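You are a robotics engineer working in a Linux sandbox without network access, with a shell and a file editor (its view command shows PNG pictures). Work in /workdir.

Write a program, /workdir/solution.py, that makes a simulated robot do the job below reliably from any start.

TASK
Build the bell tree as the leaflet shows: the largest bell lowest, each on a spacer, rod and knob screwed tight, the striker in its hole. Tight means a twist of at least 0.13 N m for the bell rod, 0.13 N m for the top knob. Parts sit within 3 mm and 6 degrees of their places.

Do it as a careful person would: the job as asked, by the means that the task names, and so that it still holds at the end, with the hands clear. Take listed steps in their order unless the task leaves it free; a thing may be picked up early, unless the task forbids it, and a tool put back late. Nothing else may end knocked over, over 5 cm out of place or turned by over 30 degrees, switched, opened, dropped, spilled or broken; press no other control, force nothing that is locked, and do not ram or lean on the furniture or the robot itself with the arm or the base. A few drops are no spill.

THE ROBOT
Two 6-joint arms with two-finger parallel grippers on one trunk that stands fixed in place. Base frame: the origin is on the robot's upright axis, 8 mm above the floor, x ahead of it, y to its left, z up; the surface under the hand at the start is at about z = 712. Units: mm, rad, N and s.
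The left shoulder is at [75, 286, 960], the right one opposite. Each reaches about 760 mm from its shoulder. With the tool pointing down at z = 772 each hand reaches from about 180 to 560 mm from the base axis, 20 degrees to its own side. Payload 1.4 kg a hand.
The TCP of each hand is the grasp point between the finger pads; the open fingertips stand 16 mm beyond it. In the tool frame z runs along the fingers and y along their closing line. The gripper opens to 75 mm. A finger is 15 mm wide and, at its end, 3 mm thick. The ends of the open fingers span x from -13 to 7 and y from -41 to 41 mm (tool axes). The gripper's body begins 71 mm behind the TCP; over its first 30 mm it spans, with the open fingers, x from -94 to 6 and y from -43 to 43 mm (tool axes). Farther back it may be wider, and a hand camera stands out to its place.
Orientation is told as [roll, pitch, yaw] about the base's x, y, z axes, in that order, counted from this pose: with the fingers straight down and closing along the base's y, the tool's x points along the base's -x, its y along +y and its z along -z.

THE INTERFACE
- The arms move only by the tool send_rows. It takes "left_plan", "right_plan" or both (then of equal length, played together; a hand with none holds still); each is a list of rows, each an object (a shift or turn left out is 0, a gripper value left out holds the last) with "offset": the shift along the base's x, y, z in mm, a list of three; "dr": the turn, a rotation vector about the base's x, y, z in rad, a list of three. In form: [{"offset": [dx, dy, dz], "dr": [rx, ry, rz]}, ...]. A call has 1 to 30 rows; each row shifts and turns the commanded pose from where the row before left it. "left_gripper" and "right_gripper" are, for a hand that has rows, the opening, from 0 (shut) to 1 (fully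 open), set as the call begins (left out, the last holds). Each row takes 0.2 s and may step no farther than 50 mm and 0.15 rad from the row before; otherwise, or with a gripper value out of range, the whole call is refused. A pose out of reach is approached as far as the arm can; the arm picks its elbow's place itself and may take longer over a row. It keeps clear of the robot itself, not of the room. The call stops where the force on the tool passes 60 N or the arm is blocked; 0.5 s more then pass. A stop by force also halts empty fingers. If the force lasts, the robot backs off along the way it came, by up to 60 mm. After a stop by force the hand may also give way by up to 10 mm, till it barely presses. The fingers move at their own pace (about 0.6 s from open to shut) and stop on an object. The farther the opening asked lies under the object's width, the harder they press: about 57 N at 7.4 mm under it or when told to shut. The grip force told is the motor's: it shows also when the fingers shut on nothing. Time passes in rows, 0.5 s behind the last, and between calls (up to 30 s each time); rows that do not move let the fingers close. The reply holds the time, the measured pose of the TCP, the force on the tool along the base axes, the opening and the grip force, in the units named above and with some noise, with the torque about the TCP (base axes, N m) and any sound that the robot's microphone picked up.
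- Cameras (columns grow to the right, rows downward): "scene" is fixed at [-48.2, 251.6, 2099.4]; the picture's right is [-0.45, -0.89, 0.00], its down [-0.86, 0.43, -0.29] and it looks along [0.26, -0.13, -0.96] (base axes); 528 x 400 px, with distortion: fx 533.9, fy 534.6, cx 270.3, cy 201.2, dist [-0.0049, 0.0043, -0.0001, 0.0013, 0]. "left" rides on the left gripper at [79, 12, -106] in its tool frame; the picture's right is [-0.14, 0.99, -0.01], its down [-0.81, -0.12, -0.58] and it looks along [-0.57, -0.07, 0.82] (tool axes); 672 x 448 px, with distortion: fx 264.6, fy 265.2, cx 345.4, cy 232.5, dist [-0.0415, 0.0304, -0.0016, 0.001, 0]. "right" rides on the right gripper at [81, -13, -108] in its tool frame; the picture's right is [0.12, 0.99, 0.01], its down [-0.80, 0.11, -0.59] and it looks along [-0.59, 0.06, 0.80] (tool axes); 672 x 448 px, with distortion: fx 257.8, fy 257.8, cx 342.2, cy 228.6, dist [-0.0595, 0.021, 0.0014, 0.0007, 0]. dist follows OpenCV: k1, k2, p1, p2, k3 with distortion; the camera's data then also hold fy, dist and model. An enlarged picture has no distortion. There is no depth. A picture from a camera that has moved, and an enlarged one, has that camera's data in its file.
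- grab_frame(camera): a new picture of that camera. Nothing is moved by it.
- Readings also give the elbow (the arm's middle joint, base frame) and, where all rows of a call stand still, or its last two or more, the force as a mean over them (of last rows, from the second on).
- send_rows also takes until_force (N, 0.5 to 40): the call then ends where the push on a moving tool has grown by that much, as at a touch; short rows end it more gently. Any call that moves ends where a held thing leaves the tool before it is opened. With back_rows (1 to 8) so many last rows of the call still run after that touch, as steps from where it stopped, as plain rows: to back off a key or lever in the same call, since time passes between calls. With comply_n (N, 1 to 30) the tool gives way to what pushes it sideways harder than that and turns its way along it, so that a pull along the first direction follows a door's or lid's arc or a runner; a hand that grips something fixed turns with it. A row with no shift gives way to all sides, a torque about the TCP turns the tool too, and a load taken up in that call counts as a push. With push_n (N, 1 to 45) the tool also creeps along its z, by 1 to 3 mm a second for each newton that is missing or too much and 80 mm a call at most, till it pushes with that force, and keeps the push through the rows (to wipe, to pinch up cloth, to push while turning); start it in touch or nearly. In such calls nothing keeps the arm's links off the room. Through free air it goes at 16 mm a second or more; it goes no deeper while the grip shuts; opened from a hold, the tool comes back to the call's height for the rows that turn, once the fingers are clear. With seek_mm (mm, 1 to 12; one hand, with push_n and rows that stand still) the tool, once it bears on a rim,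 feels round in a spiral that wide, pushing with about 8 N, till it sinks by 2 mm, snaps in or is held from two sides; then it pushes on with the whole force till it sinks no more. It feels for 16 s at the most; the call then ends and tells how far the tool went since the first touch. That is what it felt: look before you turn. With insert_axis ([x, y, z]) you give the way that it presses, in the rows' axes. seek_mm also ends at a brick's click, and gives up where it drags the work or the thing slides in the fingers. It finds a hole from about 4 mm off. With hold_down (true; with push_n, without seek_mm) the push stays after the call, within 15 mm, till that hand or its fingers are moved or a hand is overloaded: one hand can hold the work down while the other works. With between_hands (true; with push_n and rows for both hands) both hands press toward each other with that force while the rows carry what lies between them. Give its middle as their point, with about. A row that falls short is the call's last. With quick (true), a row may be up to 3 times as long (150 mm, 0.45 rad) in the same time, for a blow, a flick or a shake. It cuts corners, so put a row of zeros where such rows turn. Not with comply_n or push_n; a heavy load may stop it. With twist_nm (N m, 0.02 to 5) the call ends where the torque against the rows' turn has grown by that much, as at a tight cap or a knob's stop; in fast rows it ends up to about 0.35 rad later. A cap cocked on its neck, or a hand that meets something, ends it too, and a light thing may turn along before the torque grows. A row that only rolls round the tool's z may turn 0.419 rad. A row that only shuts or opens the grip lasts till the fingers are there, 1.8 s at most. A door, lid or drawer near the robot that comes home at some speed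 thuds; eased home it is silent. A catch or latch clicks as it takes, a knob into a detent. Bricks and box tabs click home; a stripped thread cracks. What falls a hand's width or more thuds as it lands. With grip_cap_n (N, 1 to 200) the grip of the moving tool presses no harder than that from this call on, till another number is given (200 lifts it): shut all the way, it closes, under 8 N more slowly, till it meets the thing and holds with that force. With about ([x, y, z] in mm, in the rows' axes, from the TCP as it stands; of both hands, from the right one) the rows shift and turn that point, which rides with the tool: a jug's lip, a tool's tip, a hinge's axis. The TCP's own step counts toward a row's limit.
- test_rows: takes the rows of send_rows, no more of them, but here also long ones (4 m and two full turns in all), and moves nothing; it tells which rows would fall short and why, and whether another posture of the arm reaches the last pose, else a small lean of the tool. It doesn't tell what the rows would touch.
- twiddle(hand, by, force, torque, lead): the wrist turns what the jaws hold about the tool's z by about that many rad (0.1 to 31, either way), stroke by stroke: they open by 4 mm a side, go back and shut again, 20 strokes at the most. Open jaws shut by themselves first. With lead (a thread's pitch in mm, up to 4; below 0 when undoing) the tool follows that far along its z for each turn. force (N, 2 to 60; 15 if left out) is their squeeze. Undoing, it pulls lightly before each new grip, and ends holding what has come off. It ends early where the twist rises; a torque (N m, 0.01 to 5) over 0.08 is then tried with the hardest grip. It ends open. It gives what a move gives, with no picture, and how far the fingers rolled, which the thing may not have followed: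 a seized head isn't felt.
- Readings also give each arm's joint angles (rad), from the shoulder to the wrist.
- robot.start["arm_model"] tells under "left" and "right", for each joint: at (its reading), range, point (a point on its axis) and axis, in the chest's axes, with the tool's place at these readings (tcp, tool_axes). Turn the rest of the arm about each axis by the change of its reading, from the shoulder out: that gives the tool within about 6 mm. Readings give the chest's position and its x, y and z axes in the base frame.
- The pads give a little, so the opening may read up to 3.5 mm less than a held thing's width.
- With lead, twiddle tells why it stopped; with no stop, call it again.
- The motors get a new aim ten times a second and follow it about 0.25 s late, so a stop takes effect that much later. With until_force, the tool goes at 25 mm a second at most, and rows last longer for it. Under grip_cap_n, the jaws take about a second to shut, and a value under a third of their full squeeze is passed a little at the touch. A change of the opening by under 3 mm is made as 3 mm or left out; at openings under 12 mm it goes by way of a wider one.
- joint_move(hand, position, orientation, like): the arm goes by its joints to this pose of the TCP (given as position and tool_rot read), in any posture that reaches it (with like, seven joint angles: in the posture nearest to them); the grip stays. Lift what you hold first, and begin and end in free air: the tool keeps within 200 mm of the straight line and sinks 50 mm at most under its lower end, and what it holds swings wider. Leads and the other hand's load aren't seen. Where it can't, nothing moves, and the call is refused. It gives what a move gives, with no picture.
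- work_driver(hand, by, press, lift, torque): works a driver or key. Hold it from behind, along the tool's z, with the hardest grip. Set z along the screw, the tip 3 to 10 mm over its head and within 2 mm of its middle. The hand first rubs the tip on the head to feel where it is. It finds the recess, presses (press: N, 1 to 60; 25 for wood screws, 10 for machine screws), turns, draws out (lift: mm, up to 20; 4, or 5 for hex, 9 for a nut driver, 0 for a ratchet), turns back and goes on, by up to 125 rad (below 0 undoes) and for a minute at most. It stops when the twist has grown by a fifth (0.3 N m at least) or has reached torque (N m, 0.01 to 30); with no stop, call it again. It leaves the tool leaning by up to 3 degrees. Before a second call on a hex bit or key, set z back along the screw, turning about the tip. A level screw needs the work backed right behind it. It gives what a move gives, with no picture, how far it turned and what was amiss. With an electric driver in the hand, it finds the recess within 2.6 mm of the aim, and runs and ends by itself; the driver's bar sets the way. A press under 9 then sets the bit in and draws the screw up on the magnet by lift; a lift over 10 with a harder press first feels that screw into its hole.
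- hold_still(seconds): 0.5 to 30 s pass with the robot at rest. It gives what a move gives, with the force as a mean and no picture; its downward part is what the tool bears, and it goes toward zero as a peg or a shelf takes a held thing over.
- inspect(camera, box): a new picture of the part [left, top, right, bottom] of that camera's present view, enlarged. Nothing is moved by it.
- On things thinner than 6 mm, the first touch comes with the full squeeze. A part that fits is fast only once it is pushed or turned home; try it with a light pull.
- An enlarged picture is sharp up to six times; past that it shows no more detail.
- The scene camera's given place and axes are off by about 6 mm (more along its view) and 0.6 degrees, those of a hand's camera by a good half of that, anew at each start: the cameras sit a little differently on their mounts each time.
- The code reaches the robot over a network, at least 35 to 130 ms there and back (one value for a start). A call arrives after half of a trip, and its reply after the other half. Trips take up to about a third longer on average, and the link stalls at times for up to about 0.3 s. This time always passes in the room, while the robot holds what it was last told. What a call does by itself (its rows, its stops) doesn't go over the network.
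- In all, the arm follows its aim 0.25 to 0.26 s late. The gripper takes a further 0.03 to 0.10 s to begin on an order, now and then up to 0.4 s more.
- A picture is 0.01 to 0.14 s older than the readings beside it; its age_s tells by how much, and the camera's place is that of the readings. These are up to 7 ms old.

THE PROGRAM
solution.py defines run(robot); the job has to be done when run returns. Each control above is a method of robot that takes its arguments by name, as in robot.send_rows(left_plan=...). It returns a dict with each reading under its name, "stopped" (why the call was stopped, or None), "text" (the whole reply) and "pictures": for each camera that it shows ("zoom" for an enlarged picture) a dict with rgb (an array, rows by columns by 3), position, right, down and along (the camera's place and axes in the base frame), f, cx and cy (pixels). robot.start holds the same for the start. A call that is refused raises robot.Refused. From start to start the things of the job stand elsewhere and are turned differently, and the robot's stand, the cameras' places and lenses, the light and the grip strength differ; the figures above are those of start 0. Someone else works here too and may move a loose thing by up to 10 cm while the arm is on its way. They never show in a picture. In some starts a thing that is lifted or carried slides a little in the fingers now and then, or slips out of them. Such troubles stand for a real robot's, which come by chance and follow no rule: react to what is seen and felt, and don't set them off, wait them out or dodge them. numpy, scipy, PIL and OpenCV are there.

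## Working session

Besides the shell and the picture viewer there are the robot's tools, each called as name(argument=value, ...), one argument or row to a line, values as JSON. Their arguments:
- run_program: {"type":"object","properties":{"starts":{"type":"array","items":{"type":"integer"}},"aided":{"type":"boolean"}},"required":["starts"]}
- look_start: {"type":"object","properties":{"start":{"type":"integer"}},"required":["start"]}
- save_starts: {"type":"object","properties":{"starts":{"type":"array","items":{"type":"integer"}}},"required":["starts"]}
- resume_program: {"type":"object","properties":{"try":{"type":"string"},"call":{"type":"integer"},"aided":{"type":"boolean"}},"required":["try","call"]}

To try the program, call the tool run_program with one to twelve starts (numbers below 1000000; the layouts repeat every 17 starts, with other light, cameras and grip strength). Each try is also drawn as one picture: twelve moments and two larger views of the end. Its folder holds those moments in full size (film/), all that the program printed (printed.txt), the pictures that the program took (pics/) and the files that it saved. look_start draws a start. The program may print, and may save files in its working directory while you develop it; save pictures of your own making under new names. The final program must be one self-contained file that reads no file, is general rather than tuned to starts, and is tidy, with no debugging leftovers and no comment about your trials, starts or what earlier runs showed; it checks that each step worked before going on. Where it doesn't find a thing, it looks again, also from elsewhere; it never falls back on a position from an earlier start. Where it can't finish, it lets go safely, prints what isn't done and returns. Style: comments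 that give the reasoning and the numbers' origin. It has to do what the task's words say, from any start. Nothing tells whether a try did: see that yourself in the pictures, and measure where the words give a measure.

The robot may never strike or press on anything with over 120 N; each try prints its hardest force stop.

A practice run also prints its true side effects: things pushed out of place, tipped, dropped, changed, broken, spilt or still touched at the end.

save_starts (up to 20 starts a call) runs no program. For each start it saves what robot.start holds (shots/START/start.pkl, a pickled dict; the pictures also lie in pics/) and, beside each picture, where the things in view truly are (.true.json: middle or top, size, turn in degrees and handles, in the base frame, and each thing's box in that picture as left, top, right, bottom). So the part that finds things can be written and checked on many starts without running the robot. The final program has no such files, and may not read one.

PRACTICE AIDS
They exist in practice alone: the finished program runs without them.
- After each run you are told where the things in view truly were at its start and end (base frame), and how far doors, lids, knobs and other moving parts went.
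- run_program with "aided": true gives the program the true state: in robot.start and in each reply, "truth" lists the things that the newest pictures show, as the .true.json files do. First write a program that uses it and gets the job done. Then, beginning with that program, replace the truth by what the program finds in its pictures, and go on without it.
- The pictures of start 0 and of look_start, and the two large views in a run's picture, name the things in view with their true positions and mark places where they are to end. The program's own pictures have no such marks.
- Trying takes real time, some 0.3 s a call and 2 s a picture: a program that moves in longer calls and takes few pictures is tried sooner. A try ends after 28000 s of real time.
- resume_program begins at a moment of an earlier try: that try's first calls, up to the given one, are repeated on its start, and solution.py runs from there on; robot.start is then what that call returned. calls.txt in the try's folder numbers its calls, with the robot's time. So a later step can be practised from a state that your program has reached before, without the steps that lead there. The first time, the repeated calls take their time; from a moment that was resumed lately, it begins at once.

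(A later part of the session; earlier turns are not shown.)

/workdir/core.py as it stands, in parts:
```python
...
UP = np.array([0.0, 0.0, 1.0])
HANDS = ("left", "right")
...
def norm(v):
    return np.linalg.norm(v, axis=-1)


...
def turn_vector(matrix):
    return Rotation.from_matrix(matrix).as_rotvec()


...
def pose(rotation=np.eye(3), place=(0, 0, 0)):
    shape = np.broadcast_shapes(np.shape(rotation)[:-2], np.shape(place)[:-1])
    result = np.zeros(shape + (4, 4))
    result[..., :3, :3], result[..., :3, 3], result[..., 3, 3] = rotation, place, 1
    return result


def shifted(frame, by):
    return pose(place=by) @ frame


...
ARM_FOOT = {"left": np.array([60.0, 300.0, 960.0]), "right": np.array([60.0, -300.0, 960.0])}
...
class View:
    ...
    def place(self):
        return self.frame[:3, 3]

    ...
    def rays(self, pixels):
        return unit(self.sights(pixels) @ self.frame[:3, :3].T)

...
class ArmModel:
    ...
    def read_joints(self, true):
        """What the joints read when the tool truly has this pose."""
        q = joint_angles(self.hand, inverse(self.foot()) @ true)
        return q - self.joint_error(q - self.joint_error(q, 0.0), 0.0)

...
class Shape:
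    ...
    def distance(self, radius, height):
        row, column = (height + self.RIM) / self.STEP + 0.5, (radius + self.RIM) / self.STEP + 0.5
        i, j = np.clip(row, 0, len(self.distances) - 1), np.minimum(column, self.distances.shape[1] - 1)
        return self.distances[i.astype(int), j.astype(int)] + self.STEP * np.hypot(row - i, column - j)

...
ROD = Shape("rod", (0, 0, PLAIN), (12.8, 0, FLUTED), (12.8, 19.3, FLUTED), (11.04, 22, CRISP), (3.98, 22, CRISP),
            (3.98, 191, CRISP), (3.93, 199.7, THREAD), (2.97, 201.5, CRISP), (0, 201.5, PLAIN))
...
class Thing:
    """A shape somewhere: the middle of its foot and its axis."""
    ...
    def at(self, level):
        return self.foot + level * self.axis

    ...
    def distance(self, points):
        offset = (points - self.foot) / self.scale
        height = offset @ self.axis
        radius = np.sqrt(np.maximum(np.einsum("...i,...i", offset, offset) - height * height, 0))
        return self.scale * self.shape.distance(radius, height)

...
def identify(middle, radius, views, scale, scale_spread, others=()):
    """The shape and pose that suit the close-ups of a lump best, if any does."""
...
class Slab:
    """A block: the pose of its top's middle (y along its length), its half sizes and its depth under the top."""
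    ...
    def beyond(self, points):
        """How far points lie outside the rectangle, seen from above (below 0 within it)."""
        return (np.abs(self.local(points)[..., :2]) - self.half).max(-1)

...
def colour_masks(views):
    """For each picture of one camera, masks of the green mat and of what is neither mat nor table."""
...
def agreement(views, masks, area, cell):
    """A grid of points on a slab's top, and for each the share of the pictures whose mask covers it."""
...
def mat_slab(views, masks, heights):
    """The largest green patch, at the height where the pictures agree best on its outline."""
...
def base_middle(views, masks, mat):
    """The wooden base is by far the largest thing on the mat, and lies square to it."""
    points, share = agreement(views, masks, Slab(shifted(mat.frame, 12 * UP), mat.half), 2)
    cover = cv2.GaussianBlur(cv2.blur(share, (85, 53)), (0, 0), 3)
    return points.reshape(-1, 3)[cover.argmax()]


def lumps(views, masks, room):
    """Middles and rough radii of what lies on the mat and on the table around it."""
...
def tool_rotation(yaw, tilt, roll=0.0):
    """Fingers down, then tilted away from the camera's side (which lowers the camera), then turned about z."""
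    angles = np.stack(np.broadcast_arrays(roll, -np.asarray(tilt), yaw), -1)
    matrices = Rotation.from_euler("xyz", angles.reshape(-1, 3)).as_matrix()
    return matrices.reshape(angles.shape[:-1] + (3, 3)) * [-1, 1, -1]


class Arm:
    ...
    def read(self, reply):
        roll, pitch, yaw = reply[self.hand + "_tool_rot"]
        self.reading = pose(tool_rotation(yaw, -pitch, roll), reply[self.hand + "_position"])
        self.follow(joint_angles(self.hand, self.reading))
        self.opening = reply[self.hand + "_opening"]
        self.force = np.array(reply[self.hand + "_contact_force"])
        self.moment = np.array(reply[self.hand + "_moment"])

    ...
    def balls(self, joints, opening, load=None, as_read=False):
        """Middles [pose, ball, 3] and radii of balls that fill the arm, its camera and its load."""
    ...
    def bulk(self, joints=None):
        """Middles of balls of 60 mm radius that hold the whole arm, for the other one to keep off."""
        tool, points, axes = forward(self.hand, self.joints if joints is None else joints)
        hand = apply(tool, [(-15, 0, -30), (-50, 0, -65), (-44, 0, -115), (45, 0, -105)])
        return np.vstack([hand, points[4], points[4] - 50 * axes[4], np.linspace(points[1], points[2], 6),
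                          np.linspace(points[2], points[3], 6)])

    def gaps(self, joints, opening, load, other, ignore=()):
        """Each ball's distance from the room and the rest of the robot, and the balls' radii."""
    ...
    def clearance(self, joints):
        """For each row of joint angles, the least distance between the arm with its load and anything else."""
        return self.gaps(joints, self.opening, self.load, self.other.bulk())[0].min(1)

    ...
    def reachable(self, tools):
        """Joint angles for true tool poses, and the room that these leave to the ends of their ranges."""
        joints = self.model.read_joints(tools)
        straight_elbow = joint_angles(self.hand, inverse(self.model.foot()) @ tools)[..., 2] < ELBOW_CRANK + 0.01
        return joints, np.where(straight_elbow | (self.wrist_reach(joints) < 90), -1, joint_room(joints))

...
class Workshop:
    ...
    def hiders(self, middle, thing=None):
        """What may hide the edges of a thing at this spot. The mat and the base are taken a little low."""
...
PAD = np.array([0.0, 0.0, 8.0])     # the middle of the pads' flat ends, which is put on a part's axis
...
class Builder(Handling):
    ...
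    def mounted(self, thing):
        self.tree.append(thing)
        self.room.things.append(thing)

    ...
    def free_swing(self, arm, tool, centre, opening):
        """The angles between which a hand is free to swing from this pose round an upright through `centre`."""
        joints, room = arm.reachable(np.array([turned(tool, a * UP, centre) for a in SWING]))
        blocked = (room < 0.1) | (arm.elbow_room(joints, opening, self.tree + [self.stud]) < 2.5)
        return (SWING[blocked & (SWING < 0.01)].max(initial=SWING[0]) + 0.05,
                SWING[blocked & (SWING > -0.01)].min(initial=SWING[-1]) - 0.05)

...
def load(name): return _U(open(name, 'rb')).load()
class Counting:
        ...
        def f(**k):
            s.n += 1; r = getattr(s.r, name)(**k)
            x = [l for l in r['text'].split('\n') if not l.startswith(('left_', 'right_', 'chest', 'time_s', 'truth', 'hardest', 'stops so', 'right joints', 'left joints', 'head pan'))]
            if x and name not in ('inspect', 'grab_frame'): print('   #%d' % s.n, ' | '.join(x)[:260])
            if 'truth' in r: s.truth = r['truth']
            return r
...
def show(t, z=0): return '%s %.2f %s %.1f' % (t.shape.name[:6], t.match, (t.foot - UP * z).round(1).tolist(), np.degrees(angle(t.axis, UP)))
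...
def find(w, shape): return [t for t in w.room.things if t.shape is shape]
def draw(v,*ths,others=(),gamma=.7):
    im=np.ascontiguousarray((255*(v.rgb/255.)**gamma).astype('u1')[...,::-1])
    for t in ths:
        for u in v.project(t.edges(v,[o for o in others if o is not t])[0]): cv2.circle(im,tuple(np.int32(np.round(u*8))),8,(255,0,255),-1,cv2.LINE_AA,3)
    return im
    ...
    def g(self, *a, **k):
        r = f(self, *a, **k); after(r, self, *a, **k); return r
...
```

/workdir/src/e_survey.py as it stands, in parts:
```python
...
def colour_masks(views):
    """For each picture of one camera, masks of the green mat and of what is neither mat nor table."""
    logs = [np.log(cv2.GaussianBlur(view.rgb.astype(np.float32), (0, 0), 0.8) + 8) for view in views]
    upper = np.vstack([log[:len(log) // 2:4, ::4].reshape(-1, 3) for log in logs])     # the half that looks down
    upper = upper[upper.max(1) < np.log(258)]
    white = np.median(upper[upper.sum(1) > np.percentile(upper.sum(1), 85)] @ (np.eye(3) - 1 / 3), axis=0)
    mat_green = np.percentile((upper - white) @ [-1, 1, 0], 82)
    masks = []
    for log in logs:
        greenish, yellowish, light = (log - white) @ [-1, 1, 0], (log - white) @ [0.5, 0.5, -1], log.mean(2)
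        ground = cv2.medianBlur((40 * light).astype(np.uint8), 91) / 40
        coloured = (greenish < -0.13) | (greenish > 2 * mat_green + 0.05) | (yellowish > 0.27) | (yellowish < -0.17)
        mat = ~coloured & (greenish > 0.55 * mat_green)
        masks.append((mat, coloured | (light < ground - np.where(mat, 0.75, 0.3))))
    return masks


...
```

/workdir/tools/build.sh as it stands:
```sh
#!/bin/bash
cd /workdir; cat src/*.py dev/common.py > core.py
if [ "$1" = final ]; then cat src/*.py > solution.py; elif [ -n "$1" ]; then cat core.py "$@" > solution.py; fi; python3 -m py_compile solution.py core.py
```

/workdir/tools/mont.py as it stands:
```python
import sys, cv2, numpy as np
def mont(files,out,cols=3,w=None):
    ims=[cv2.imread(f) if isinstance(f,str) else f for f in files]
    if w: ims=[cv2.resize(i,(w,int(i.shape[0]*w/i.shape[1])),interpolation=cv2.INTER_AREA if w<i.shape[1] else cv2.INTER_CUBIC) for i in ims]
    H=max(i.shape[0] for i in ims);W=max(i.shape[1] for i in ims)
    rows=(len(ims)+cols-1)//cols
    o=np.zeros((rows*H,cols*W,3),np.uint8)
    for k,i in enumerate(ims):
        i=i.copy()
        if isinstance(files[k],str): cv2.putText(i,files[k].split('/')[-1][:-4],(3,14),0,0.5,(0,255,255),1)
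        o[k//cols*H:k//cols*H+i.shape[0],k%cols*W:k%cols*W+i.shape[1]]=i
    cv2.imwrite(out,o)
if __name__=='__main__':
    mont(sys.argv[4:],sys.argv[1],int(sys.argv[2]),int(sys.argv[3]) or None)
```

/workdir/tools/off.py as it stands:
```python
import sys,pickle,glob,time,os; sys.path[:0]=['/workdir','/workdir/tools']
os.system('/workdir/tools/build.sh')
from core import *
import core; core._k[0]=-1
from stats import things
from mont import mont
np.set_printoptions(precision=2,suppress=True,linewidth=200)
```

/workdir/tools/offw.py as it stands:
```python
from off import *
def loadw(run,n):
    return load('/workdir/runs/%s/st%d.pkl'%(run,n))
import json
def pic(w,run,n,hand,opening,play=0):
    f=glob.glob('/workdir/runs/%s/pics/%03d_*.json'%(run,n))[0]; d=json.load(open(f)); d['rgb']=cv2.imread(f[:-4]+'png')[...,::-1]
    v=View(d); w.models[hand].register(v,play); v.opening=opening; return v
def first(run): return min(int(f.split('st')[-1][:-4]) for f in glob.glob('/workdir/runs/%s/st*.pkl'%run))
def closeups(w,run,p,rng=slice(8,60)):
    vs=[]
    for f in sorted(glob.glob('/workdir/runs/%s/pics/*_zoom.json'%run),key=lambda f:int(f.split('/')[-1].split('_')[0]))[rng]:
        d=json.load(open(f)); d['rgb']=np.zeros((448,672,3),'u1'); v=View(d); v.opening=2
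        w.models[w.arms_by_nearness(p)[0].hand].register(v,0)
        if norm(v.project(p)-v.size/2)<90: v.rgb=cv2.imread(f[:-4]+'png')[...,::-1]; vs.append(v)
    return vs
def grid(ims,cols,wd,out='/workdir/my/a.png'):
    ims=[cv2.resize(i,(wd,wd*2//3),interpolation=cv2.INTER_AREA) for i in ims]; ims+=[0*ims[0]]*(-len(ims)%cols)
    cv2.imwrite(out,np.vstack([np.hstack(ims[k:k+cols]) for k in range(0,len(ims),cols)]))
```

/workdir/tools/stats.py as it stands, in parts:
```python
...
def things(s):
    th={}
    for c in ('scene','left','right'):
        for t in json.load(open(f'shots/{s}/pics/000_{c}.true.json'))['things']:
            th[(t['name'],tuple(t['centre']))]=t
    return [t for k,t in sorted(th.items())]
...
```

```bash
cd /workdir && cat > tools/t1.py <<'EOF'
from offw import *
for run,n in (('035_start85',156),('035_start86',168),('035_start87',150),('035_start90',150)):
    w=loadw(run,n); rod=find(w,ROD)[0]; w.room.things.remove(rod); nut=Thing(ROD,w.stud.foot,UP,w.scale); w.mounted(nut)
    print(run,'stud',w.stud.foot,'base top',w.room.base.top,'mat',w.room.mat.top,'hole',w.hole.top)
    opening=2*nut.radius+12
    for arm in w.arms:
      for tilt in (50,60,65):
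        out=[]
        for aside in (-.8,-.4,0,.4,.8):
            rotation = tool_rotation(np.arctan2(*(nut.foot - ARM_FOOT[arm.hand])[1::-1]) + aside, np.radians(tilt))
            tool = pose(rotation, nut.at(20) - rotation @ PAD)
            j,r=arm.reachable(tool); g,rad=arm.gaps(j,opening,None,arm.other.bulk(arm.other.model.read_joints(arm.other.rest)),w.tree+[w.stud]); e=g[0]/np.interp(rad,(2,20),(1,2.5)); k=e.argmin()
            out.append('%s r%.2f e%.1f(%d,r%d)'%(np.round(w.free_swing(arm,tool,nut.foot,opening),2),r,e[k],k,rad[k]))
        print(' ',arm.hand,tilt,*out)
EOF
cd tools && python3 t1.py; cd ..; python3 tools/mont.py my/a.png 4 400 runs/035_start86/fit01[4-9].jpg runs/035_start86/fit020.jpg runs/035_start85/fit01[45].jpg runs/035_start90/fit018.jpg runs/035_start90/fit019.jpg runs/035_start90/fit030.jpg
```

```text
035_start85 stud [403.3    2.6  754.29] base top 753.7699582433036 mat 730.7806588761628 hole [400.49 -65.49 750.95]
  left 50 [-0.75  1.25] r0.56 e10.0(136,r45) [-1.15  1.25] r0.84 e10.0(136,r45) [-1.25  1.25] r0.77 e10.0(136,r45) [-1.25  1.2 ] r0.84 e9.5(127,r20) [-1.25  0.8 ] r0.64 e10.0(136,r45)
  left 60 [ 0.05 -0.05] r0.41 e2.2(127,r20) [ 0.05 -0.05] r0.66 e2.2(127,r20) [ 0.05 -0.05] r0.53 e2.2(127,r20) [ 0.05 -0.05] r0.67 e-0.8(127,r20) [ 0.05 -0.05] r0.49 e2.2(127,r20)
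  left 65 [ 0.05 -0.05] r0.34 e-3.1(127,r20) [ 0.05 -0.05] r0.47 e-3.1(127,r20) [ 0.05 -0.05] r0.34 e-3.1(127,r20) [ 0.05 -0.05] r0.49 e-3.1(127,r20) [ 0.05 -0.05] r0.41 e-3.1(127,r20)
  right 50 [-0.75  1.25] r0.60 e10.0(136,r45) [-1.15  1.25] r0.85 e9.3(127,r20) [-1.25  1.25] r0.79 e6.7(127,r20) [-1.25  1.2 ] r0.85 e10.0(136,r45) [-1.25  0.8 ] r0.61 e10.0(136,r45)
  right 60 [-0.3  0.4] r0.45 e2.6(127,r20) [-0.7  0. ] r0.72 e2.6(127,r20) [ 0.05 -0.05] r0.62 e-1.8(127,r20) [-0.3  1.1] r0.72 e2.6(127,r20) [-0.7  0.7] r0.46 e2.6(127,r20)
  right 65 [ 0.05 -0.05] r0.37 e-2.4(127,r20) [ 0.05 -0.05] r0.57 e-2.4(127,r20) [ 0.05 -0.05] r0.42 e-2.7(127,r20) [ 0.05 -0.05] r0.55 e-2.4(127,r20) [ 0.05 -0.05] r0.39 e-2.4(127,r20)
035_start86 stud [401.75 143.88 749.39] base top 748.9913656217403 mat 726.4129090051216 hole [412.32  73.78 746.37]
  left 50 [-0.75  1.25] r0.57 e10.0(136,r45) [-1.15  1.25] r0.50 e10.0(136,r45) [-1.25  1.25] r0.44 e10.0(136,r45) [-1.25  1.1 ] r0.50 e5.5(127,r20) [-1.25  0.7 ] r0.58 e10.0(136,r45)
  left 60 [ 0.05 -0.05] r0.41 e2.1(127,r20) [ 0.05 -0.05] r0.39 e2.1(127,r20) [ 0.05 -0.05] r0.26 e2.1(127,r20) [ 0.05 -0.05] r0.39 e-5.1(127,r20) [ 0.05 -0.05] r0.41 e2.1(127,r20)
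  left 65 [ 0.05 -0.05] r0.33 e-3.2(127,r20) [ 0.05 -0.05] r0.21 e-3.2(127,r20) [ 0.05 -0.05] r0.03 e-3.2(127,r20) [ 0.05 -0.05] r0.23 e-9.2(127,r20) [ 0.05 -0.05] r0.33 e-3.2(127,r20)
  right 50 [-0.45  1.25] r0.63 e10.0(136,r45) [-0.85  1.25] r0.93 e10.0(136,r45) [-1.25  1.25] r1.22 e7.9(127,r20) [-1.25  0.85] r0.93 e5.7(127,r20) [-1.25  0.45] r0.62 e9.4(127,r20)
  right 60 [-0.05  0.6 ] r0.49 e3.1(127,r20) [-0.45  0.2 ] r0.86 e3.1(127,r20) [ 0.05 -0.05] r0.89 e-2.1(127,r20) [ 0.05 -0.05] r0.86 e-5.1(127,r20) [-0.    0.25] r0.48 e2.7(127,r20)
  right 65 [ 0.05 -0.05] r0.42 e-2.3(127,r20) [ 0.05 -0.05] r0.82 e-2.3(127,r20) [ 0.05 -0.05] r0.71 e-2.4(127,r20) [ 0.05 -0.05] r0.82 e-8.0(127,r20) [ 0.05 -0.05] r0.42 e-2.3(127,r20)
035_start87 stud [439.87  24.58 758.09] base top 758.3782677403664 mat 735.7780471013535 hole [436.37 -45.55 757.5 ]
  left 50 [-0.8   1.25] r0.61 e9.9(48,r1) [-1.2   1.25] r0.92 e9.9(48,r1) [-1.25  1.25] r0.85 e9.3(127,r20) [-1.25  1.15] r0.91 e9.9(0,r1) [-1.25  0.75] r0.60 e9.9(0,r1)
  left 60 [-0.7  0.8] r0.47 e3.3(127,r20) [-1.1  0.4] r0.77 e3.3(127,r20) [-1.25  0.  ] r0.65 e2.7(127,r20) [-0.25  0.9 ] r0.79 e3.3(127,r20) [-0.65  0.5 ] r0.45 e3.3(127,r20)
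  left 65 [ 0.05 -0.05] r0.40 e-1.9(127,r20) [ 0.05 -0.05] r0.58 e-1.9(127,r20) [ 0.05 -0.05] r0.46 e-1.9(127,r20) [ 0.05 -0.05] r0.61 e-1.9(127,r20) [ 0.05 -0.05] r0.37 e-1.9(127,r20)
  right 50 [-0.7   1.25] r0.60 e9.9(0,r1) [-1.1   1.25] r0.90 e9.9(0,r1) [-1.25  1.25] r0.99 e8.4(127,r20) [-1.25  1.1 ] r0.94 e9.9(48,r1) [-1.25  0.7 ] r0.63 e9.9(48,r1)
  right 60 [-0.45  0.65] r0.45 e4.0(127,r20) [-0.85  0.25] r0.82 e4.0(127,r20) [ 0.05 -0.05] r0.81 e-0.4(127,r20) [-0.25  1.05] r0.87 e4.0(127,r20) [-0.65  0.65] r0.49 e4.0(127,r20)
  right 65 [ 0.05 -0.05] r0.38 e-0.9(127,r20) [ 0.05 -0.05] r0.77 e-0.9(127,r20) [ 0.05 -0.05] r0.63 e-1.5(127,r20) [ 0.05 -0.05] r0.75 e-0.9(127,r20) [ 0.05 -0.05] r0.42 e-0.9(127,r20)
035_start90 stud [462.04 118.82 765.71] base top 764.7661887497853 mat 741.0481954913565 hole [469.37  45.   765.53]
  left 50 [-0.75  1.25] r0.60 e10.0(136,r45) [-1.15  1.25] r0.78 e8.9(127,r20) [-1.25  1.25] r0.72 e10.0(136,r45) [-1.25  1.2 ] r0.78 e10.0(136,r45) [-1.25  0.8 ] r0.60 e9.9(127,r20)
  left 60 [-0.55  0.3 ] r0.45 e3.8(127,r20) [ 0.05 -0.05] r0.65 e-1.2(127,r20) [ 0.05 -0.05] r0.56 e0.1(127,r20) [-0.3  0. ] r0.65 e3.7(127,r20) [-0.05  0.  ] r0.45 e3.8(127,r20)
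  left 65 [ 0.05 -0.05] r0.38 e-1.2(127,r20) [ 0.05 -0.05] r0.49 e-5.4(127,r20) [ 0.05 -0.05] r0.36 e-3.4(127,r20) [ 0.05 -0.05] r0.52 e-1.2(127,r20) [ 0.05 -0.05] r0.37 e-1.2(127,r20)
  right 50 [-0.3   1.25] r0.63 e8.2(127,r20) [-0.7   1.25] r0.93 e7.7(127,r20) [-1.1   1.15] r1.16 e10.0(136,r45) [-1.25  0.75] r0.94 e10.0(136,r45) [-1.25  0.35] r0.63 e9.7(127,r20)
  right 60 [ 0.05 -0.05] r0.49 e-1.8(127,r20) [ 0.05 -0.05] r0.86 e0.8(127,r20) [ 0.05 -0.05] r0.94 e2.5(127,r20) [ 0.05 -0.05] r0.88 e2.5(127,r20) [ 0.05 -0.05] r0.50 e2.5(127,r20)
  right 65 [ 0.05 -0.05] r0.43 e-4.1(127,r20) [ 0.05 -0.05] r0.82 e-2.7(127,r20) [ 0.05 -0.05] r0.77 e-2.7(127,r20) [ 0.05 -0.05] r0.85 e-2.7(127,r20) [ 0.05 -0.05] r0.44 e-2.7(127,r20)
```

View /workdir/my/a.png

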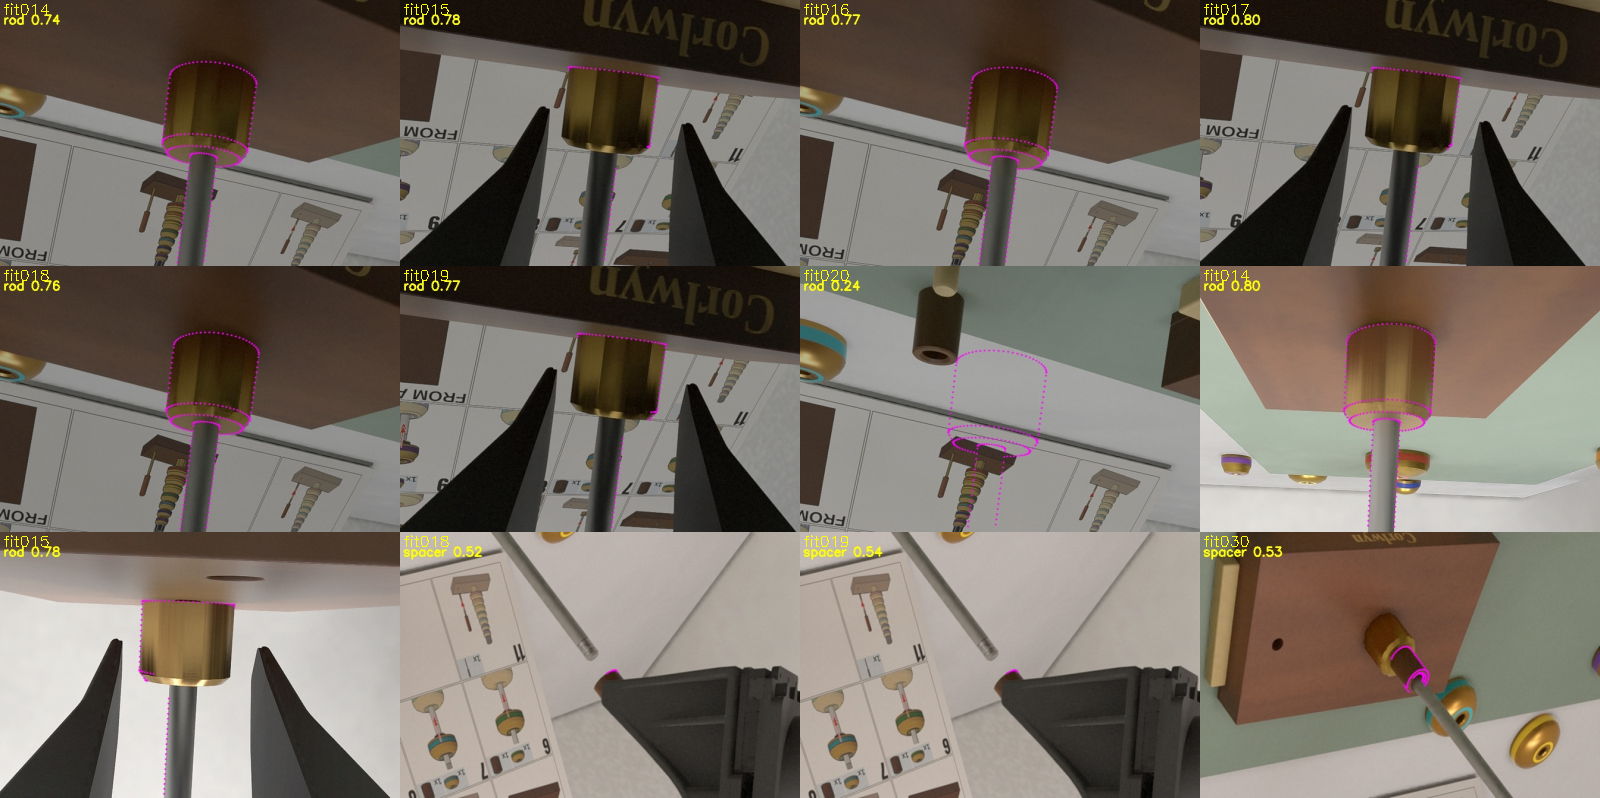

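```bash
cd /workdir && head -3 runs/035_start86/calls.txt | cut -c1-300; sed -n '395,470p' runs/035_start86/calls.txt | cut -c1-110 | grep -v grab_frame | head -50; ls runs/035_start86/pics | grep png | sort -n | tr '\n' ' ' | sed 's/.png//g' | cut -c600-3000
```

```text
1 1.6 s send_rows
2 3.0 s send_rows
3 6.4 s send_rows
396 893.0 s send_rows
398 896.3 s send_rows
400 898.6 s send_rows
402 902.0 s send_rows
404 905.5 s send_rows
405 905.6 s inspect
406 910.0 s send_rows
407 910.1 s inspect
408 910.1 s inspect
409 913.2 s send_rows
410 913.2 s inspect
411 915.3 s send_rows
412 915.3 s inspect
413 915.4 s inspect
414 918.5 s send_rows
415 918.5 s inspect
416 921.6 s send_rows
417 921.6 s inspect
418 937.7 s send_rows
419 939.1 s send_rows
420 939.2 s inspect
421 941.5 s send_rows
422 941.6 s inspect
423 942.8 s send_rows
424 944.0 s send_rows
425 945.7 s send_rows
426 947.1 s send_rows
427 953.8 s send_rows
428 960.4 s send_rows
429 962.4 s send_rows
430 963.8 s send_rows
431 968.0 s send_rows
433 970.7 s send_rows
435 973.4 s send_rows
437 977.0 s send_rows
439 981.1 s send_rows
441 985.4 s send_rows
443 989.8 s send_rows
445 993.3 s send_rows
447 995.5 s send_rows
449 999.8 s send_rows
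451 1003.1 s send_rows
453 1005.0 s send_rows
455 1007.4 s send_rows
457 1011.5 s send_rows
459 1014.6 s send_rows
461 1019.9 s send_rows
462 1021.4 s send_rows
463 1026.6 s send_rows
465 1028.9 s send_rows
m 144_zoom 148_zoom 149_zoom 150_zoom 151_zoom 152_zoom 153_zoom 157_zoom 158_zoom 160_zoom 162_zoom 163_zoom 166_zoom 168_zoom 169_zoom 171_zoom 176_zoom 178_zoom 180_zoom 181_zoom 183_zoom 186_zoom 188_zoom 192_zoom 194_zoom 196_zoom 198_zoom 205_zoom 208_zoom 212_zoom 221_zoom 222_zoom 229_zoom 230_zoom 285_zoom 287_zoom 297_left 299_left 301_left 303_left 305_left 308_left 310_left 312_left 314_left 316_left 318_left 320_left 322_left 324_left 326_left 329_left 333_right 335_right 337_right 339_right 341_right 343_right 346_right 348_right 350_right 352_right 354_right 356_right 358_right 360_zoom 362_zoom 363_zoom 364_zoom 366_zoom 367_zoom 368_zoom 370_zoom 373_zoom 374_zoom 375_zoom 377_zoom 382_zoom 384_zoom 395_left 397_left 399_left 401_left 403_left 406_left 408_left 410_left 412_left 414_left 416_left 418_left 420_left 422_left 424_left 429_right 431_right 433_right 435_right 437_right 439_right 441_right 443_right 445_right 447_right 449_right 451_right 453_right 456_zoom 458_zoom 459_zoom 461_zoom 463_zoom 464_zoom 466_zoom 468_zoom 471_zoom 473_zoom 484_left 486_left 488_left 490_left 492_left 494_left 496_left 498_left 500_left 502_left 504_left 507_left 509_left 511_left 513_left 517_right 519_right 521_right 523_right 525_right 527_right 529_right 531_right 533_right 535_right 538_right 540_zoom 542_zoom 544_zoom 546_zoom 549_zoom 557_left 559_left 561_left 563_left 565_left 567_left 570_left 572_left 574_left 576_left 578_left 580_left 582_left 584_left 586_left 590_right 592_right 594_right 596_right 598_right 600_right 603_right 605_right 607_right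 609_right 611_right 613_right 615_zoom 616_zoom 618_zoom 620_zoom 623_zoom 624_zoom 625_zoom 626_zoom 628_zoom 629_zoom 630_zoom 632_zoom 635_zoom 636_zoom 637_zoom 640_zoom 642_zoom 644_zoom 646_zoom 648_zoom 649_zoom 651_zoom 653_zoom 655_zoom 656_zoom 658_zoom 660_zoom 662_zoom 666_left 669_left 671_left 673_left 675_left 677_left 679_left 681_left 683_left 685_left 687_left 689_left 691_left 693_left 695_left 697_left 701_right 703_right 705_right 708_right 710_right 712_right 714_right 716_right 718_right 720_right 722_right 724_right 726_zoom 727_zoom 728_zoom 730_zoom 731_zoom 733_zoom 735_zoom 736_zoom 739_zoom 740_zoom 741_zoom 742_zoom 743_zoom 744_zoom 745_zoom 746_zoom 751_zoom 752_zoom 753_zoom 754_zoom 755_zoom 756_zoom 757_zoom 759_zoom 760_zoom 761_zoom 763_zoom 764_zoom 765_zoo
```

```bash
cd /workdir && P=runs/035_start86/pics; python3 tools/mont.py my/a.png 6 270 $P/{297,299,395,397,484,486,488,490,492,494,496,498,504,509,513}_left.png $P/{517,521,531}_right.png
```

```text
(no output)
```

View /workdir/my/a.png

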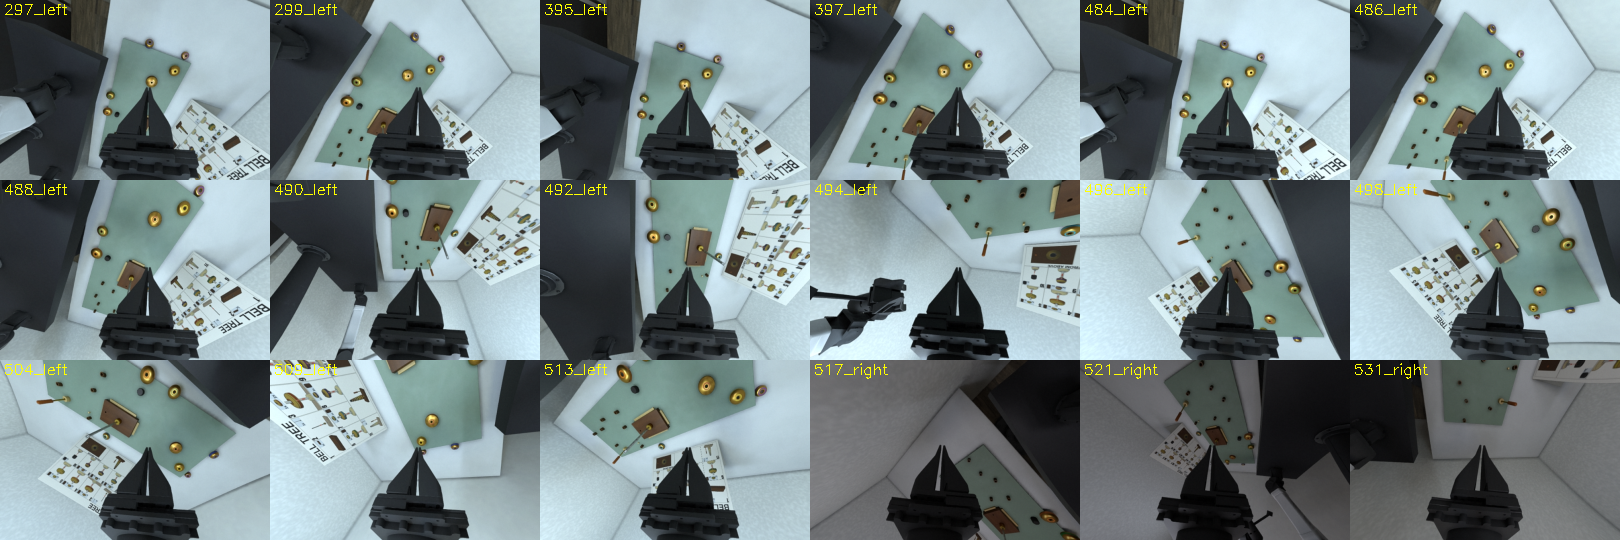

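```bash
cd /workdir && P=runs/035_start86/pics; python3 tools/mont.py my/a.png 4 300 $P/538_right.png $P/{540,542,544,546,549}_zoom.png $P/{557,559}_left.png; for n in 538 540 542 544 546 549; do python3 -c "
import json,glob,numpy as np;d=json.load(open(glob.glob('$P/${n}_*.json')[0]));print($n,np.round(d['position']),np.round(d['along'],2),[ (k,d[k]) for k in d if 'time' in k])"; done; sed -n '484,505p' runs/035_start86/calls.txt | tr '\n' ';'
```

```text
538 [ 174. -296. 1160.] [ 0.63 -0.31 -0.71] []
540 [ 333. -211. 1040.] [ 0.38 -0.28 -0.88] []
542 [ 464. -205.  936.] [-0.43 -0.22 -0.88] []
544 [ 466. -143.  979.] [ 0.19 -0.04 -0.98] []
546 [471. -40. 906.] [ 0.33 -0.66 -0.67] []
549 [291.  51. 809.] [0.85 0.52 0.07] []
484 1059.4 s grab_frame;485 1063.0 s send_rows;486 1063.0 s inspect;487 1066.1 s send_rows;488 1066.2 s inspect;489 1069.0 s send_rows;490 1069.0 s inspect;491 1071.9 s send_rows;492 1071.9 s inspect;493 1078.2 s send_rows;494 1079.6 s send_rows;495 1079.7 s inspect;496 1081.0 s send_rows;497 1082.8 s send_rows;498 1084.2 s send_rows;499 1090.8 s send_rows;500 1091.6 s send_rows;501 1093.0 s send_rows;502 1097.4 s send_rows;503 1097.5 s grab_frame;504 1100.7 s send_rows;505 1100.7 s grab_frame;
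```

View /workdir/my/a.png

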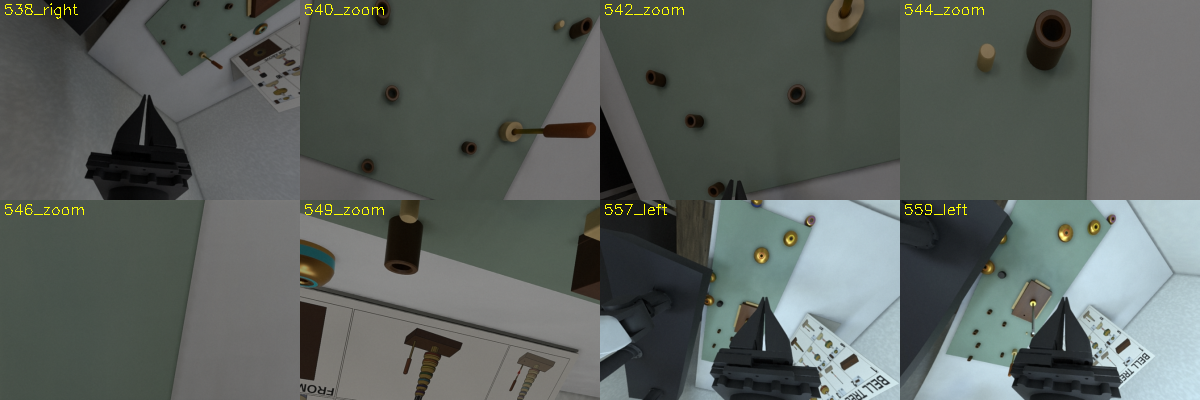

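```bash
cd /workdir && cat > tools/t1.py <<'EOF'
from offw import *
run='035_start86'; w=loadw(run,168); rod=find(w,ROD)[0]; w.room.things.remove(rod); nut=Thing(ROD,w.stud.foot,UP,w.scale); w.mounted(nut)
print('mat',w.room.mat.frame[:3,3],np.degrees(turn_vector(w.room.mat.frame[:3,:3])))
fs=sorted((int(f.split('/')[-1].split('_')[0]),f.split('_')[-1][:-5]) for f in glob.glob('/workdir/runs/%s/pics/*.json'%run))
for a,b,h in ((484,513,'left'),(517,538,'right'),(557,586,'left'),(590,613,'right'),(666,697,'left')):
    vs=[pic(w,run,n,h,2) for n,k in fs if a<=n<=b and k==h]
    m,t=zip(*colour_masks(vs)); s=mat_slab(vs,m,[w.room.mat.top]); print(a,h,s.frame[:3,3],s.half,np.degrees(turn_vector(s.frame[:3,:3])),base_middle(vs,t,s))
arm=w.arms[1]; arm.opening=2; w.arms[0].joints=w.arms[0].model.read_joints(w.arms[0].rest)
vs=[pic(w,run,n,'right',2) for n in (538,540,542,544,546,549)]
for v,u in zip(vs,vs[1:]):
    way=np.linspace(v.joints,u.joints,30); m,r=arm.balls(way,2)
    ray=u.rays([u.size/2])[0]
    print('to',u.tool[:3,3],'looks at',u.place+ray*(735-u.place[2])/ray[2],'min clear',arm.clearance(way).min(),'rod',(nut.distance(m)-r).min())
EOF
cd tools && python3 t1.py
```

```text
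mat [355.55 137.31 726.41] [0.   0.   7.68]
484 left [357.21 140.38 726.41] [149.73 402.51] [0.   0.   8.06] [403.03 137.78 738.41]Traceback (most recent call last):
  File "/workdir/tools/t1.py", line 7, in <module>
    m,t=zip(*colour_masks(vs)); s=mat_slab(vs,m,[w.room.mat.top]); print(a,h,s.frame[:3,3],s.half,np.degrees(turn_vector(s.frame[:3,:3])),base_middle(vs,t,s))
                                  ~~~~~~~~^^^^^^^^^^^^^^^^^^^^^^^
  File "/workdir/core.py", line 896, in mat_slab
    raise Trouble("the mat is not in the pictures")
core.Trouble: the mat is not in the pictures
```

```bash
cd /workdir && sed -i "s/(517,538,'right'),//; s/(590,613,'right'),//" tools/t1.py && cd tools && python3 t1.py
```

```text
mat [355.55 137.31 726.41] [0.   0.   7.68]
484 left [357.21 140.38 726.41] [149.73 402.51] [0.   0.   8.06] [403.03 137.78 738.41]
557 left [287.5  269.04 726.41] [149.75 401.1 ] [0. 0. 8.] [333.03 268.37 738.41]
666 left [287.24 270.   726.41] [149.89 402.16] [0.   0.   7.98] [359.16 412.37 738.41]
to [ 399.95 -244.88  925.61] looks at [ 410.77 -133.98  735.  ] min clear 25.0 rod 343.36076179682
to [ 419.17 -238.37  814.58] looks at [ 421.18 -160.4   735.  ] min clear 25.0 rod 318.4430170457679
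to [ 504.71 -144.98  847.75] looks at [513.46 -13.64 735.  ] min clear -0.5651540493086284 rod 269.48248436304675
to [ 527.47 -122.8   822.3 ] looks at [521.99 -36.19 735.  ] min clear -8.782230718922575 rod 156.95073418410269
to [395.63 141.04 825.34] looks at [482.17 192.13 735.  ] min clear -11.742154248619405 rod -11.742154248619405
```

```bash
cd /workdir
cat >> tools/offw.py <<'EOF'
def plist(run): return sorted((int(f.split('/')[-1].split('_')[0]),f.split('_')[-1][:-5]) for f in glob.glob('/workdir/runs/%s/pics/*.json'%run))
def overviews(w,run):
    out=[];cur=[]
    for n,k in plist(run):
        if n and k in HANDS:
            if cur and cur[-1].hand=='right' and k=='left': out.append(cur);cur=[]
            cur.append(pic(w,run,n,k,2))
    return out+[cur]
def masks_of(vs): return tuple(zip(*sum([colour_masks([v for v in vs if v.hand==h]) for h in HANDS],[])))
EOF
cat > tools/t1.py <<'EOF'
from offw import *
run='035_start86'; w=loadw(run,168)
ov=overviews(w,run); vs=ov[3]; m,t=masks_of(vs)
ims=[]
for k in (3,17,20,24):
    v=vs[k]; im=draw(v,gamma=.6); ims.append(im.copy()); im[m[k]]=(0,160,0); im[t[k]]=(0,0,255); ims.append(im)
for vs in ov[:4]:
    m,t=masks_of(vs); p,s=agreement(vs,t,Slab(shifted(w.room.mat.frame,8*UP),w.room.mat.half+[150,50]),2); ims.append(cv2.cvtColor(np.uint8(255*s[::-1,::-1].clip(0,1)),cv2.COLOR_GRAY2BGR))
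    sp=lumps(vs,t,w.room); print(len(sp),[(th.shape.name,round(min(norm((th.at(10)-a)[:2]) for a,r in sp))) for th in w.room.things if min(norm((th.at(10)-a)[:2]) for a,r in sp)>5])
grid(ims,4,400)
EOF
cd tools && python3 t1.py
```

```text
21 [('stud', 142)]
15 [('rod', 47), ("striker's holder", 40), ('striker', 40), ('spacer', 25), ('spacer', 13), ('spacer', 97), ('spacer', 61), ('spacer', 108), ('stud', 142)]
15 [('rod', 23), ("striker's holder", 42), ('striker', 42), ('spacer', 45), ('spacer', 13), ('spacer', 80), ('spacer', 86), ('spacer', 5), ('spacer', 112), ('stud', 142)]
12 [('rod', 52), ("striker's holder", 90), ('striker', 90), ('spacer', 69), ('spacer', 21), ('spacer', 48), ('spacer', 113), ('spacer', 113), ('stud', 142)]
```

View /workdir/my/a.png

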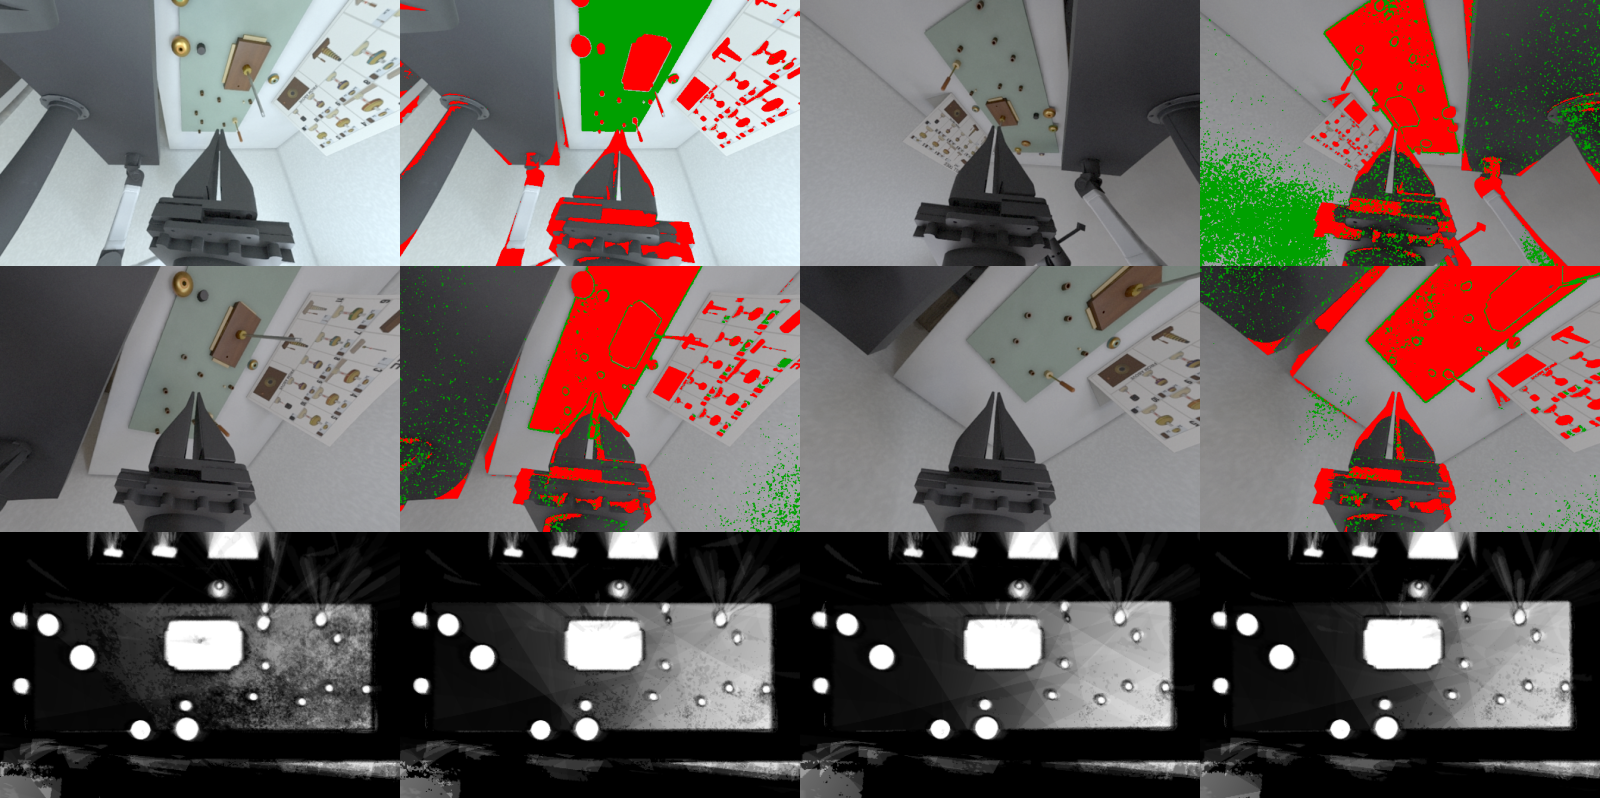

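```bash
cd /workdir && python3 - <<'EOF'
p='src/e_survey.py'; s=open(p).read()
s=s.replace('''    mat_green = np.percentile((upper - white) @ [-1, 1, 0], 82)
''','''    greens = (upper - white) @ [-1, 1, 0]
    mat_green = np.median(greens[greens > 0.6 * np.percentile(greens, 96)])
''')
open(p,'w').write(s)
EOF
tools/build.sh; ls tools; cat tools/off.py; python3 -c "
import json,glob
for f in glob.glob('shots/5/pics/*.true.json'):
    d=json.load(open(f)); print(f,type(d)); 
d=json.load(open('shots/5/pics/000_scene.true.json')); print(str(d)[:1500])"
cat > tools/t1.py <<'EOF'
from offw import *
for run in ('035_start85','035_start86','035_start87','035_start90','027_start71','027_start72'):
    w=loadw(run,first(run)); vs=overviews(w,run)[0]
    m,t=masks_of(vs); sp=lumps(vs,t,w.room); print(run,len(vs),len(sp),[(th.shape.name,round(min(norm((th.at(10)-a)[:2]) for a,r in sp))) for th in w.room.things if min(norm((th.at(10)-a)[:2]) for a,r in sp)>4],len(w.room.unknown),sorted((round(t.match,2),t.shape.name) for t in w.room.things)[1:4])
EOF
cd tools; python3 t1.py | sed 's/np.float64//g'
```

```text
build.sh
design.py
fit.py
k2.py
mont.py
off.py
offw.py
overview.py
prof.py
reach.py
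sfm.py
stats.py
t1.py
t_a.py
t_b.py
t_c.py
t_cal.py
t_f.py
t_g.py
t_h.py
t_i.py
t_j.py
t_k.py
t_l.py
t_m.py
t_ortho.py
t_surv.py
import sys,pickle,glob,time,os; sys.path[:0]=['/workdir','/workdir/tools']
os.system('/workdir/tools/build.sh')
from core import *
import core; core._k[0]=-1
from stats import things
from mont import mont
np.set_printoptions(precision=2,suppress=True,linewidth=200)
shots/5/pics/000_scene.true.json <class 'dict'>
shots/5/pics/000_right.true.json <class 'dict'>
shots/5/pics/000_left.true.json <class 'dict'>
{'time_s': 0.0, 'things': [{'name': 'wooden spacer', 'centre': [605.0, -12.0, 731.0], 'size': [16.0, 16.0, 20.0], 'yaw': -102.0, 'tilt': 0, 'foot_top_z': [721.0, 741.0], 'box': [401, 195, 411, 203]}, {'name': 'red banded bell', 'centre': [288.0, 100.0, 744.0], 'size': [57.0, 57.0, 19.0], 'yaw': -121.0, 'tilt': 0, 'foot_top_z': [735.0, 754.0], 'box': [247, 228, 274, 255]}, {'name': 'wooden spacer', 'centre': [514.0, -13.0, 745.0], 'size': [16.0, 16.0, 20.0], 'yaw': -156.0, 'tilt': 0, 'foot_top_z': [735.0, 755.0]}, {'name': 'orange banded bell', 'centre': [230.0, 325.0, 741.0], 'size': [53.0, 53.0, 19.0], 'yaw': -6.0, 'tilt': 25, 'foot_top_z': [719.0, 763.0], 'box': [168, 161, 192, 186]}, {'name': 'wooden spacer', 'centre': [363.0, 58.0, 745.0], 'size': [16.0, 16.0, 20.0], 'yaw': -91.0, 'tilt': 0, 'foot_top_z': [735.0, 755.0], 'box': [296, 232, 304, 241]}, {'name': 'yellow banded bell', 'centre': [592.0, 388.0, 730.0], 'size': [49.0, 49.0, 19.0], 'yaw': -58.0, 'tilt': 0, 'foot_top_z': [721.0, 740.0]}, {'name': 'wooden spacer', 'centre': [440.0, -253.0, 745.0], 'size': [16.0, 16.0, 20.0], 'yaw': 168.0, 'tilt': 0, 'foot_top_z': [735.0, 755.0], 'box': [414, 331, 424, 339]}, {'name': 'green banded bell', 'centre': [365.0, 207.0, 744.0], 'size': [45.0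, 45.0, 19.0], 'yaw': -108.0, 'tilt': 0, 'foot_top_z': [735.0, 754.0], 'box': [250, 172, 271, 192]}, {'name': 'wooden spacer', 'centre': [591.0, -127.0, 745.0], 'size': [16.0, 16.0, 20.0], 'yaw': -76.0, 'tilt': 0, 'foot_top_z': [735.0, 
035_start85 31 18 [('teal bell', 5), ("striker's holder", 5), ('striker', 5), ('stud', 115)] 1 [((0.68), 'knob'), ((0.69), "striker's holder"), ((0.84), 'purple bell')]
035_start86 31 17 [('stud', 142)] 5 [((0.78), "striker's holder"), ((0.82), 'knob'), ((0.83), 'spacer')]
035_start87 31 17 [('teal bell', 5), ('knob', 6), ('stud', 98)] 0 [((0.56), 'teal bell'), ((0.77), "striker's holder"), ((0.81), 'knob')]
035_start90 31 17 [('teal bell', 5), ('spacer', 9), ('stud', 124)] 0 [((0.58), 'spacer'), ((0.78), "striker's holder"), ((0.8), 'spacer')]
027_start71 31 17 [('spacer', 4), ('stud', 106)] 0 [((0.67), 'spacer'), ((0.72), 'spacer'), ((0.72), 'spacer')]
027_start72 31 17 [("striker's holder", 6), ('striker', 6), ('stud', 121)] 2 [((0.61), 'spacer'), ((0.77), 'knob'), ((0.78), 'spacer')]
```

```bash
cd /workdir && cat > tools/t1.py <<'EOF'
from offw import *
ims=[]
for run,k in (('035_start87',1),('035_start90',1),('035_start85',1),('035_start85',2),('027_start72',1)):
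    w=loadw(run,first(run)); th=sorted(w.room.things,key=lambda t:t.match)[k]; vs=closeups(w,run,th.middle)
    ov=overviews(w,run)[0]; m,t=masks_of(ov); sp=min(lumps(ov,t,w.room),key=lambda s:norm(s[0]-th.middle))
    print(run,show(th),th.axis,len(vs),'spot',sp,'mat',w.room.mat.top,w.room.mat.beyond(th.middle))
    r=identify(*sp,vs,w.scale,1e-4,w.hiders(sp[0])); print(r and show(r))
    ims+=[draw(v,th) for v in vs[:2]]
grid(ims,4,400)
EOF
cd tools; python3 t1.py | sed 's/np.float64//g'
```

```text
035_start87 teal b 0.56 [241.6, 134.9, 732.5] 25.2 [-0.42  0.04  0.91] 2 spot (array([242.3 , 133.37, 729.78]), np.float32(24.393799)) mat 735.7780471013535 10.318202436964242
None
035_start90 spacer 0.58 [606.7, -10.8, 739.0] 90.0 [-0.82  0.57 -0.  ] 2 spot (array([598.14, -14.43, 735.05]), np.float32(7.1938)) mat 741.0481954913565 16.835915530240896
spacer 0.56 [599.0, -13.6, 728.5] 0.9
035_start85 knob 0.68 [190.7, 40.0, 728.7] 89.1 [-0.99  0.13  0.02] 2 spot (array([180.25,  42.47, 724.78]), np.float32(12.0)) mat 730.7806588761628 24.408356540284274
knob 0.68 [190.1, 39.7, 728.7] 89.1
035_start85 strike 0.69 [448.8, -282.9, 723.4] 0.1 [-0. -0.  1.] 2 spot (array([ 444.62, -284.8 ,  738.78]), np.float32(12.7876)) mat 730.7806588761628 -45.40848609016838
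strike 0.68 [448.7, -282.8, 723.6] 0.1
027_start72 spacer 0.61 [549.4, -115.8, 721.2] 88.8 [ 1.   -0.01  0.02] 2 spot (array([ 559.15, -114.36,  720.93]), np.float32(8.0)) mat 726.9269088721602 25.73500438965985
spacer 0.60 [549.7, -117.0, 721.3] 88.8
```

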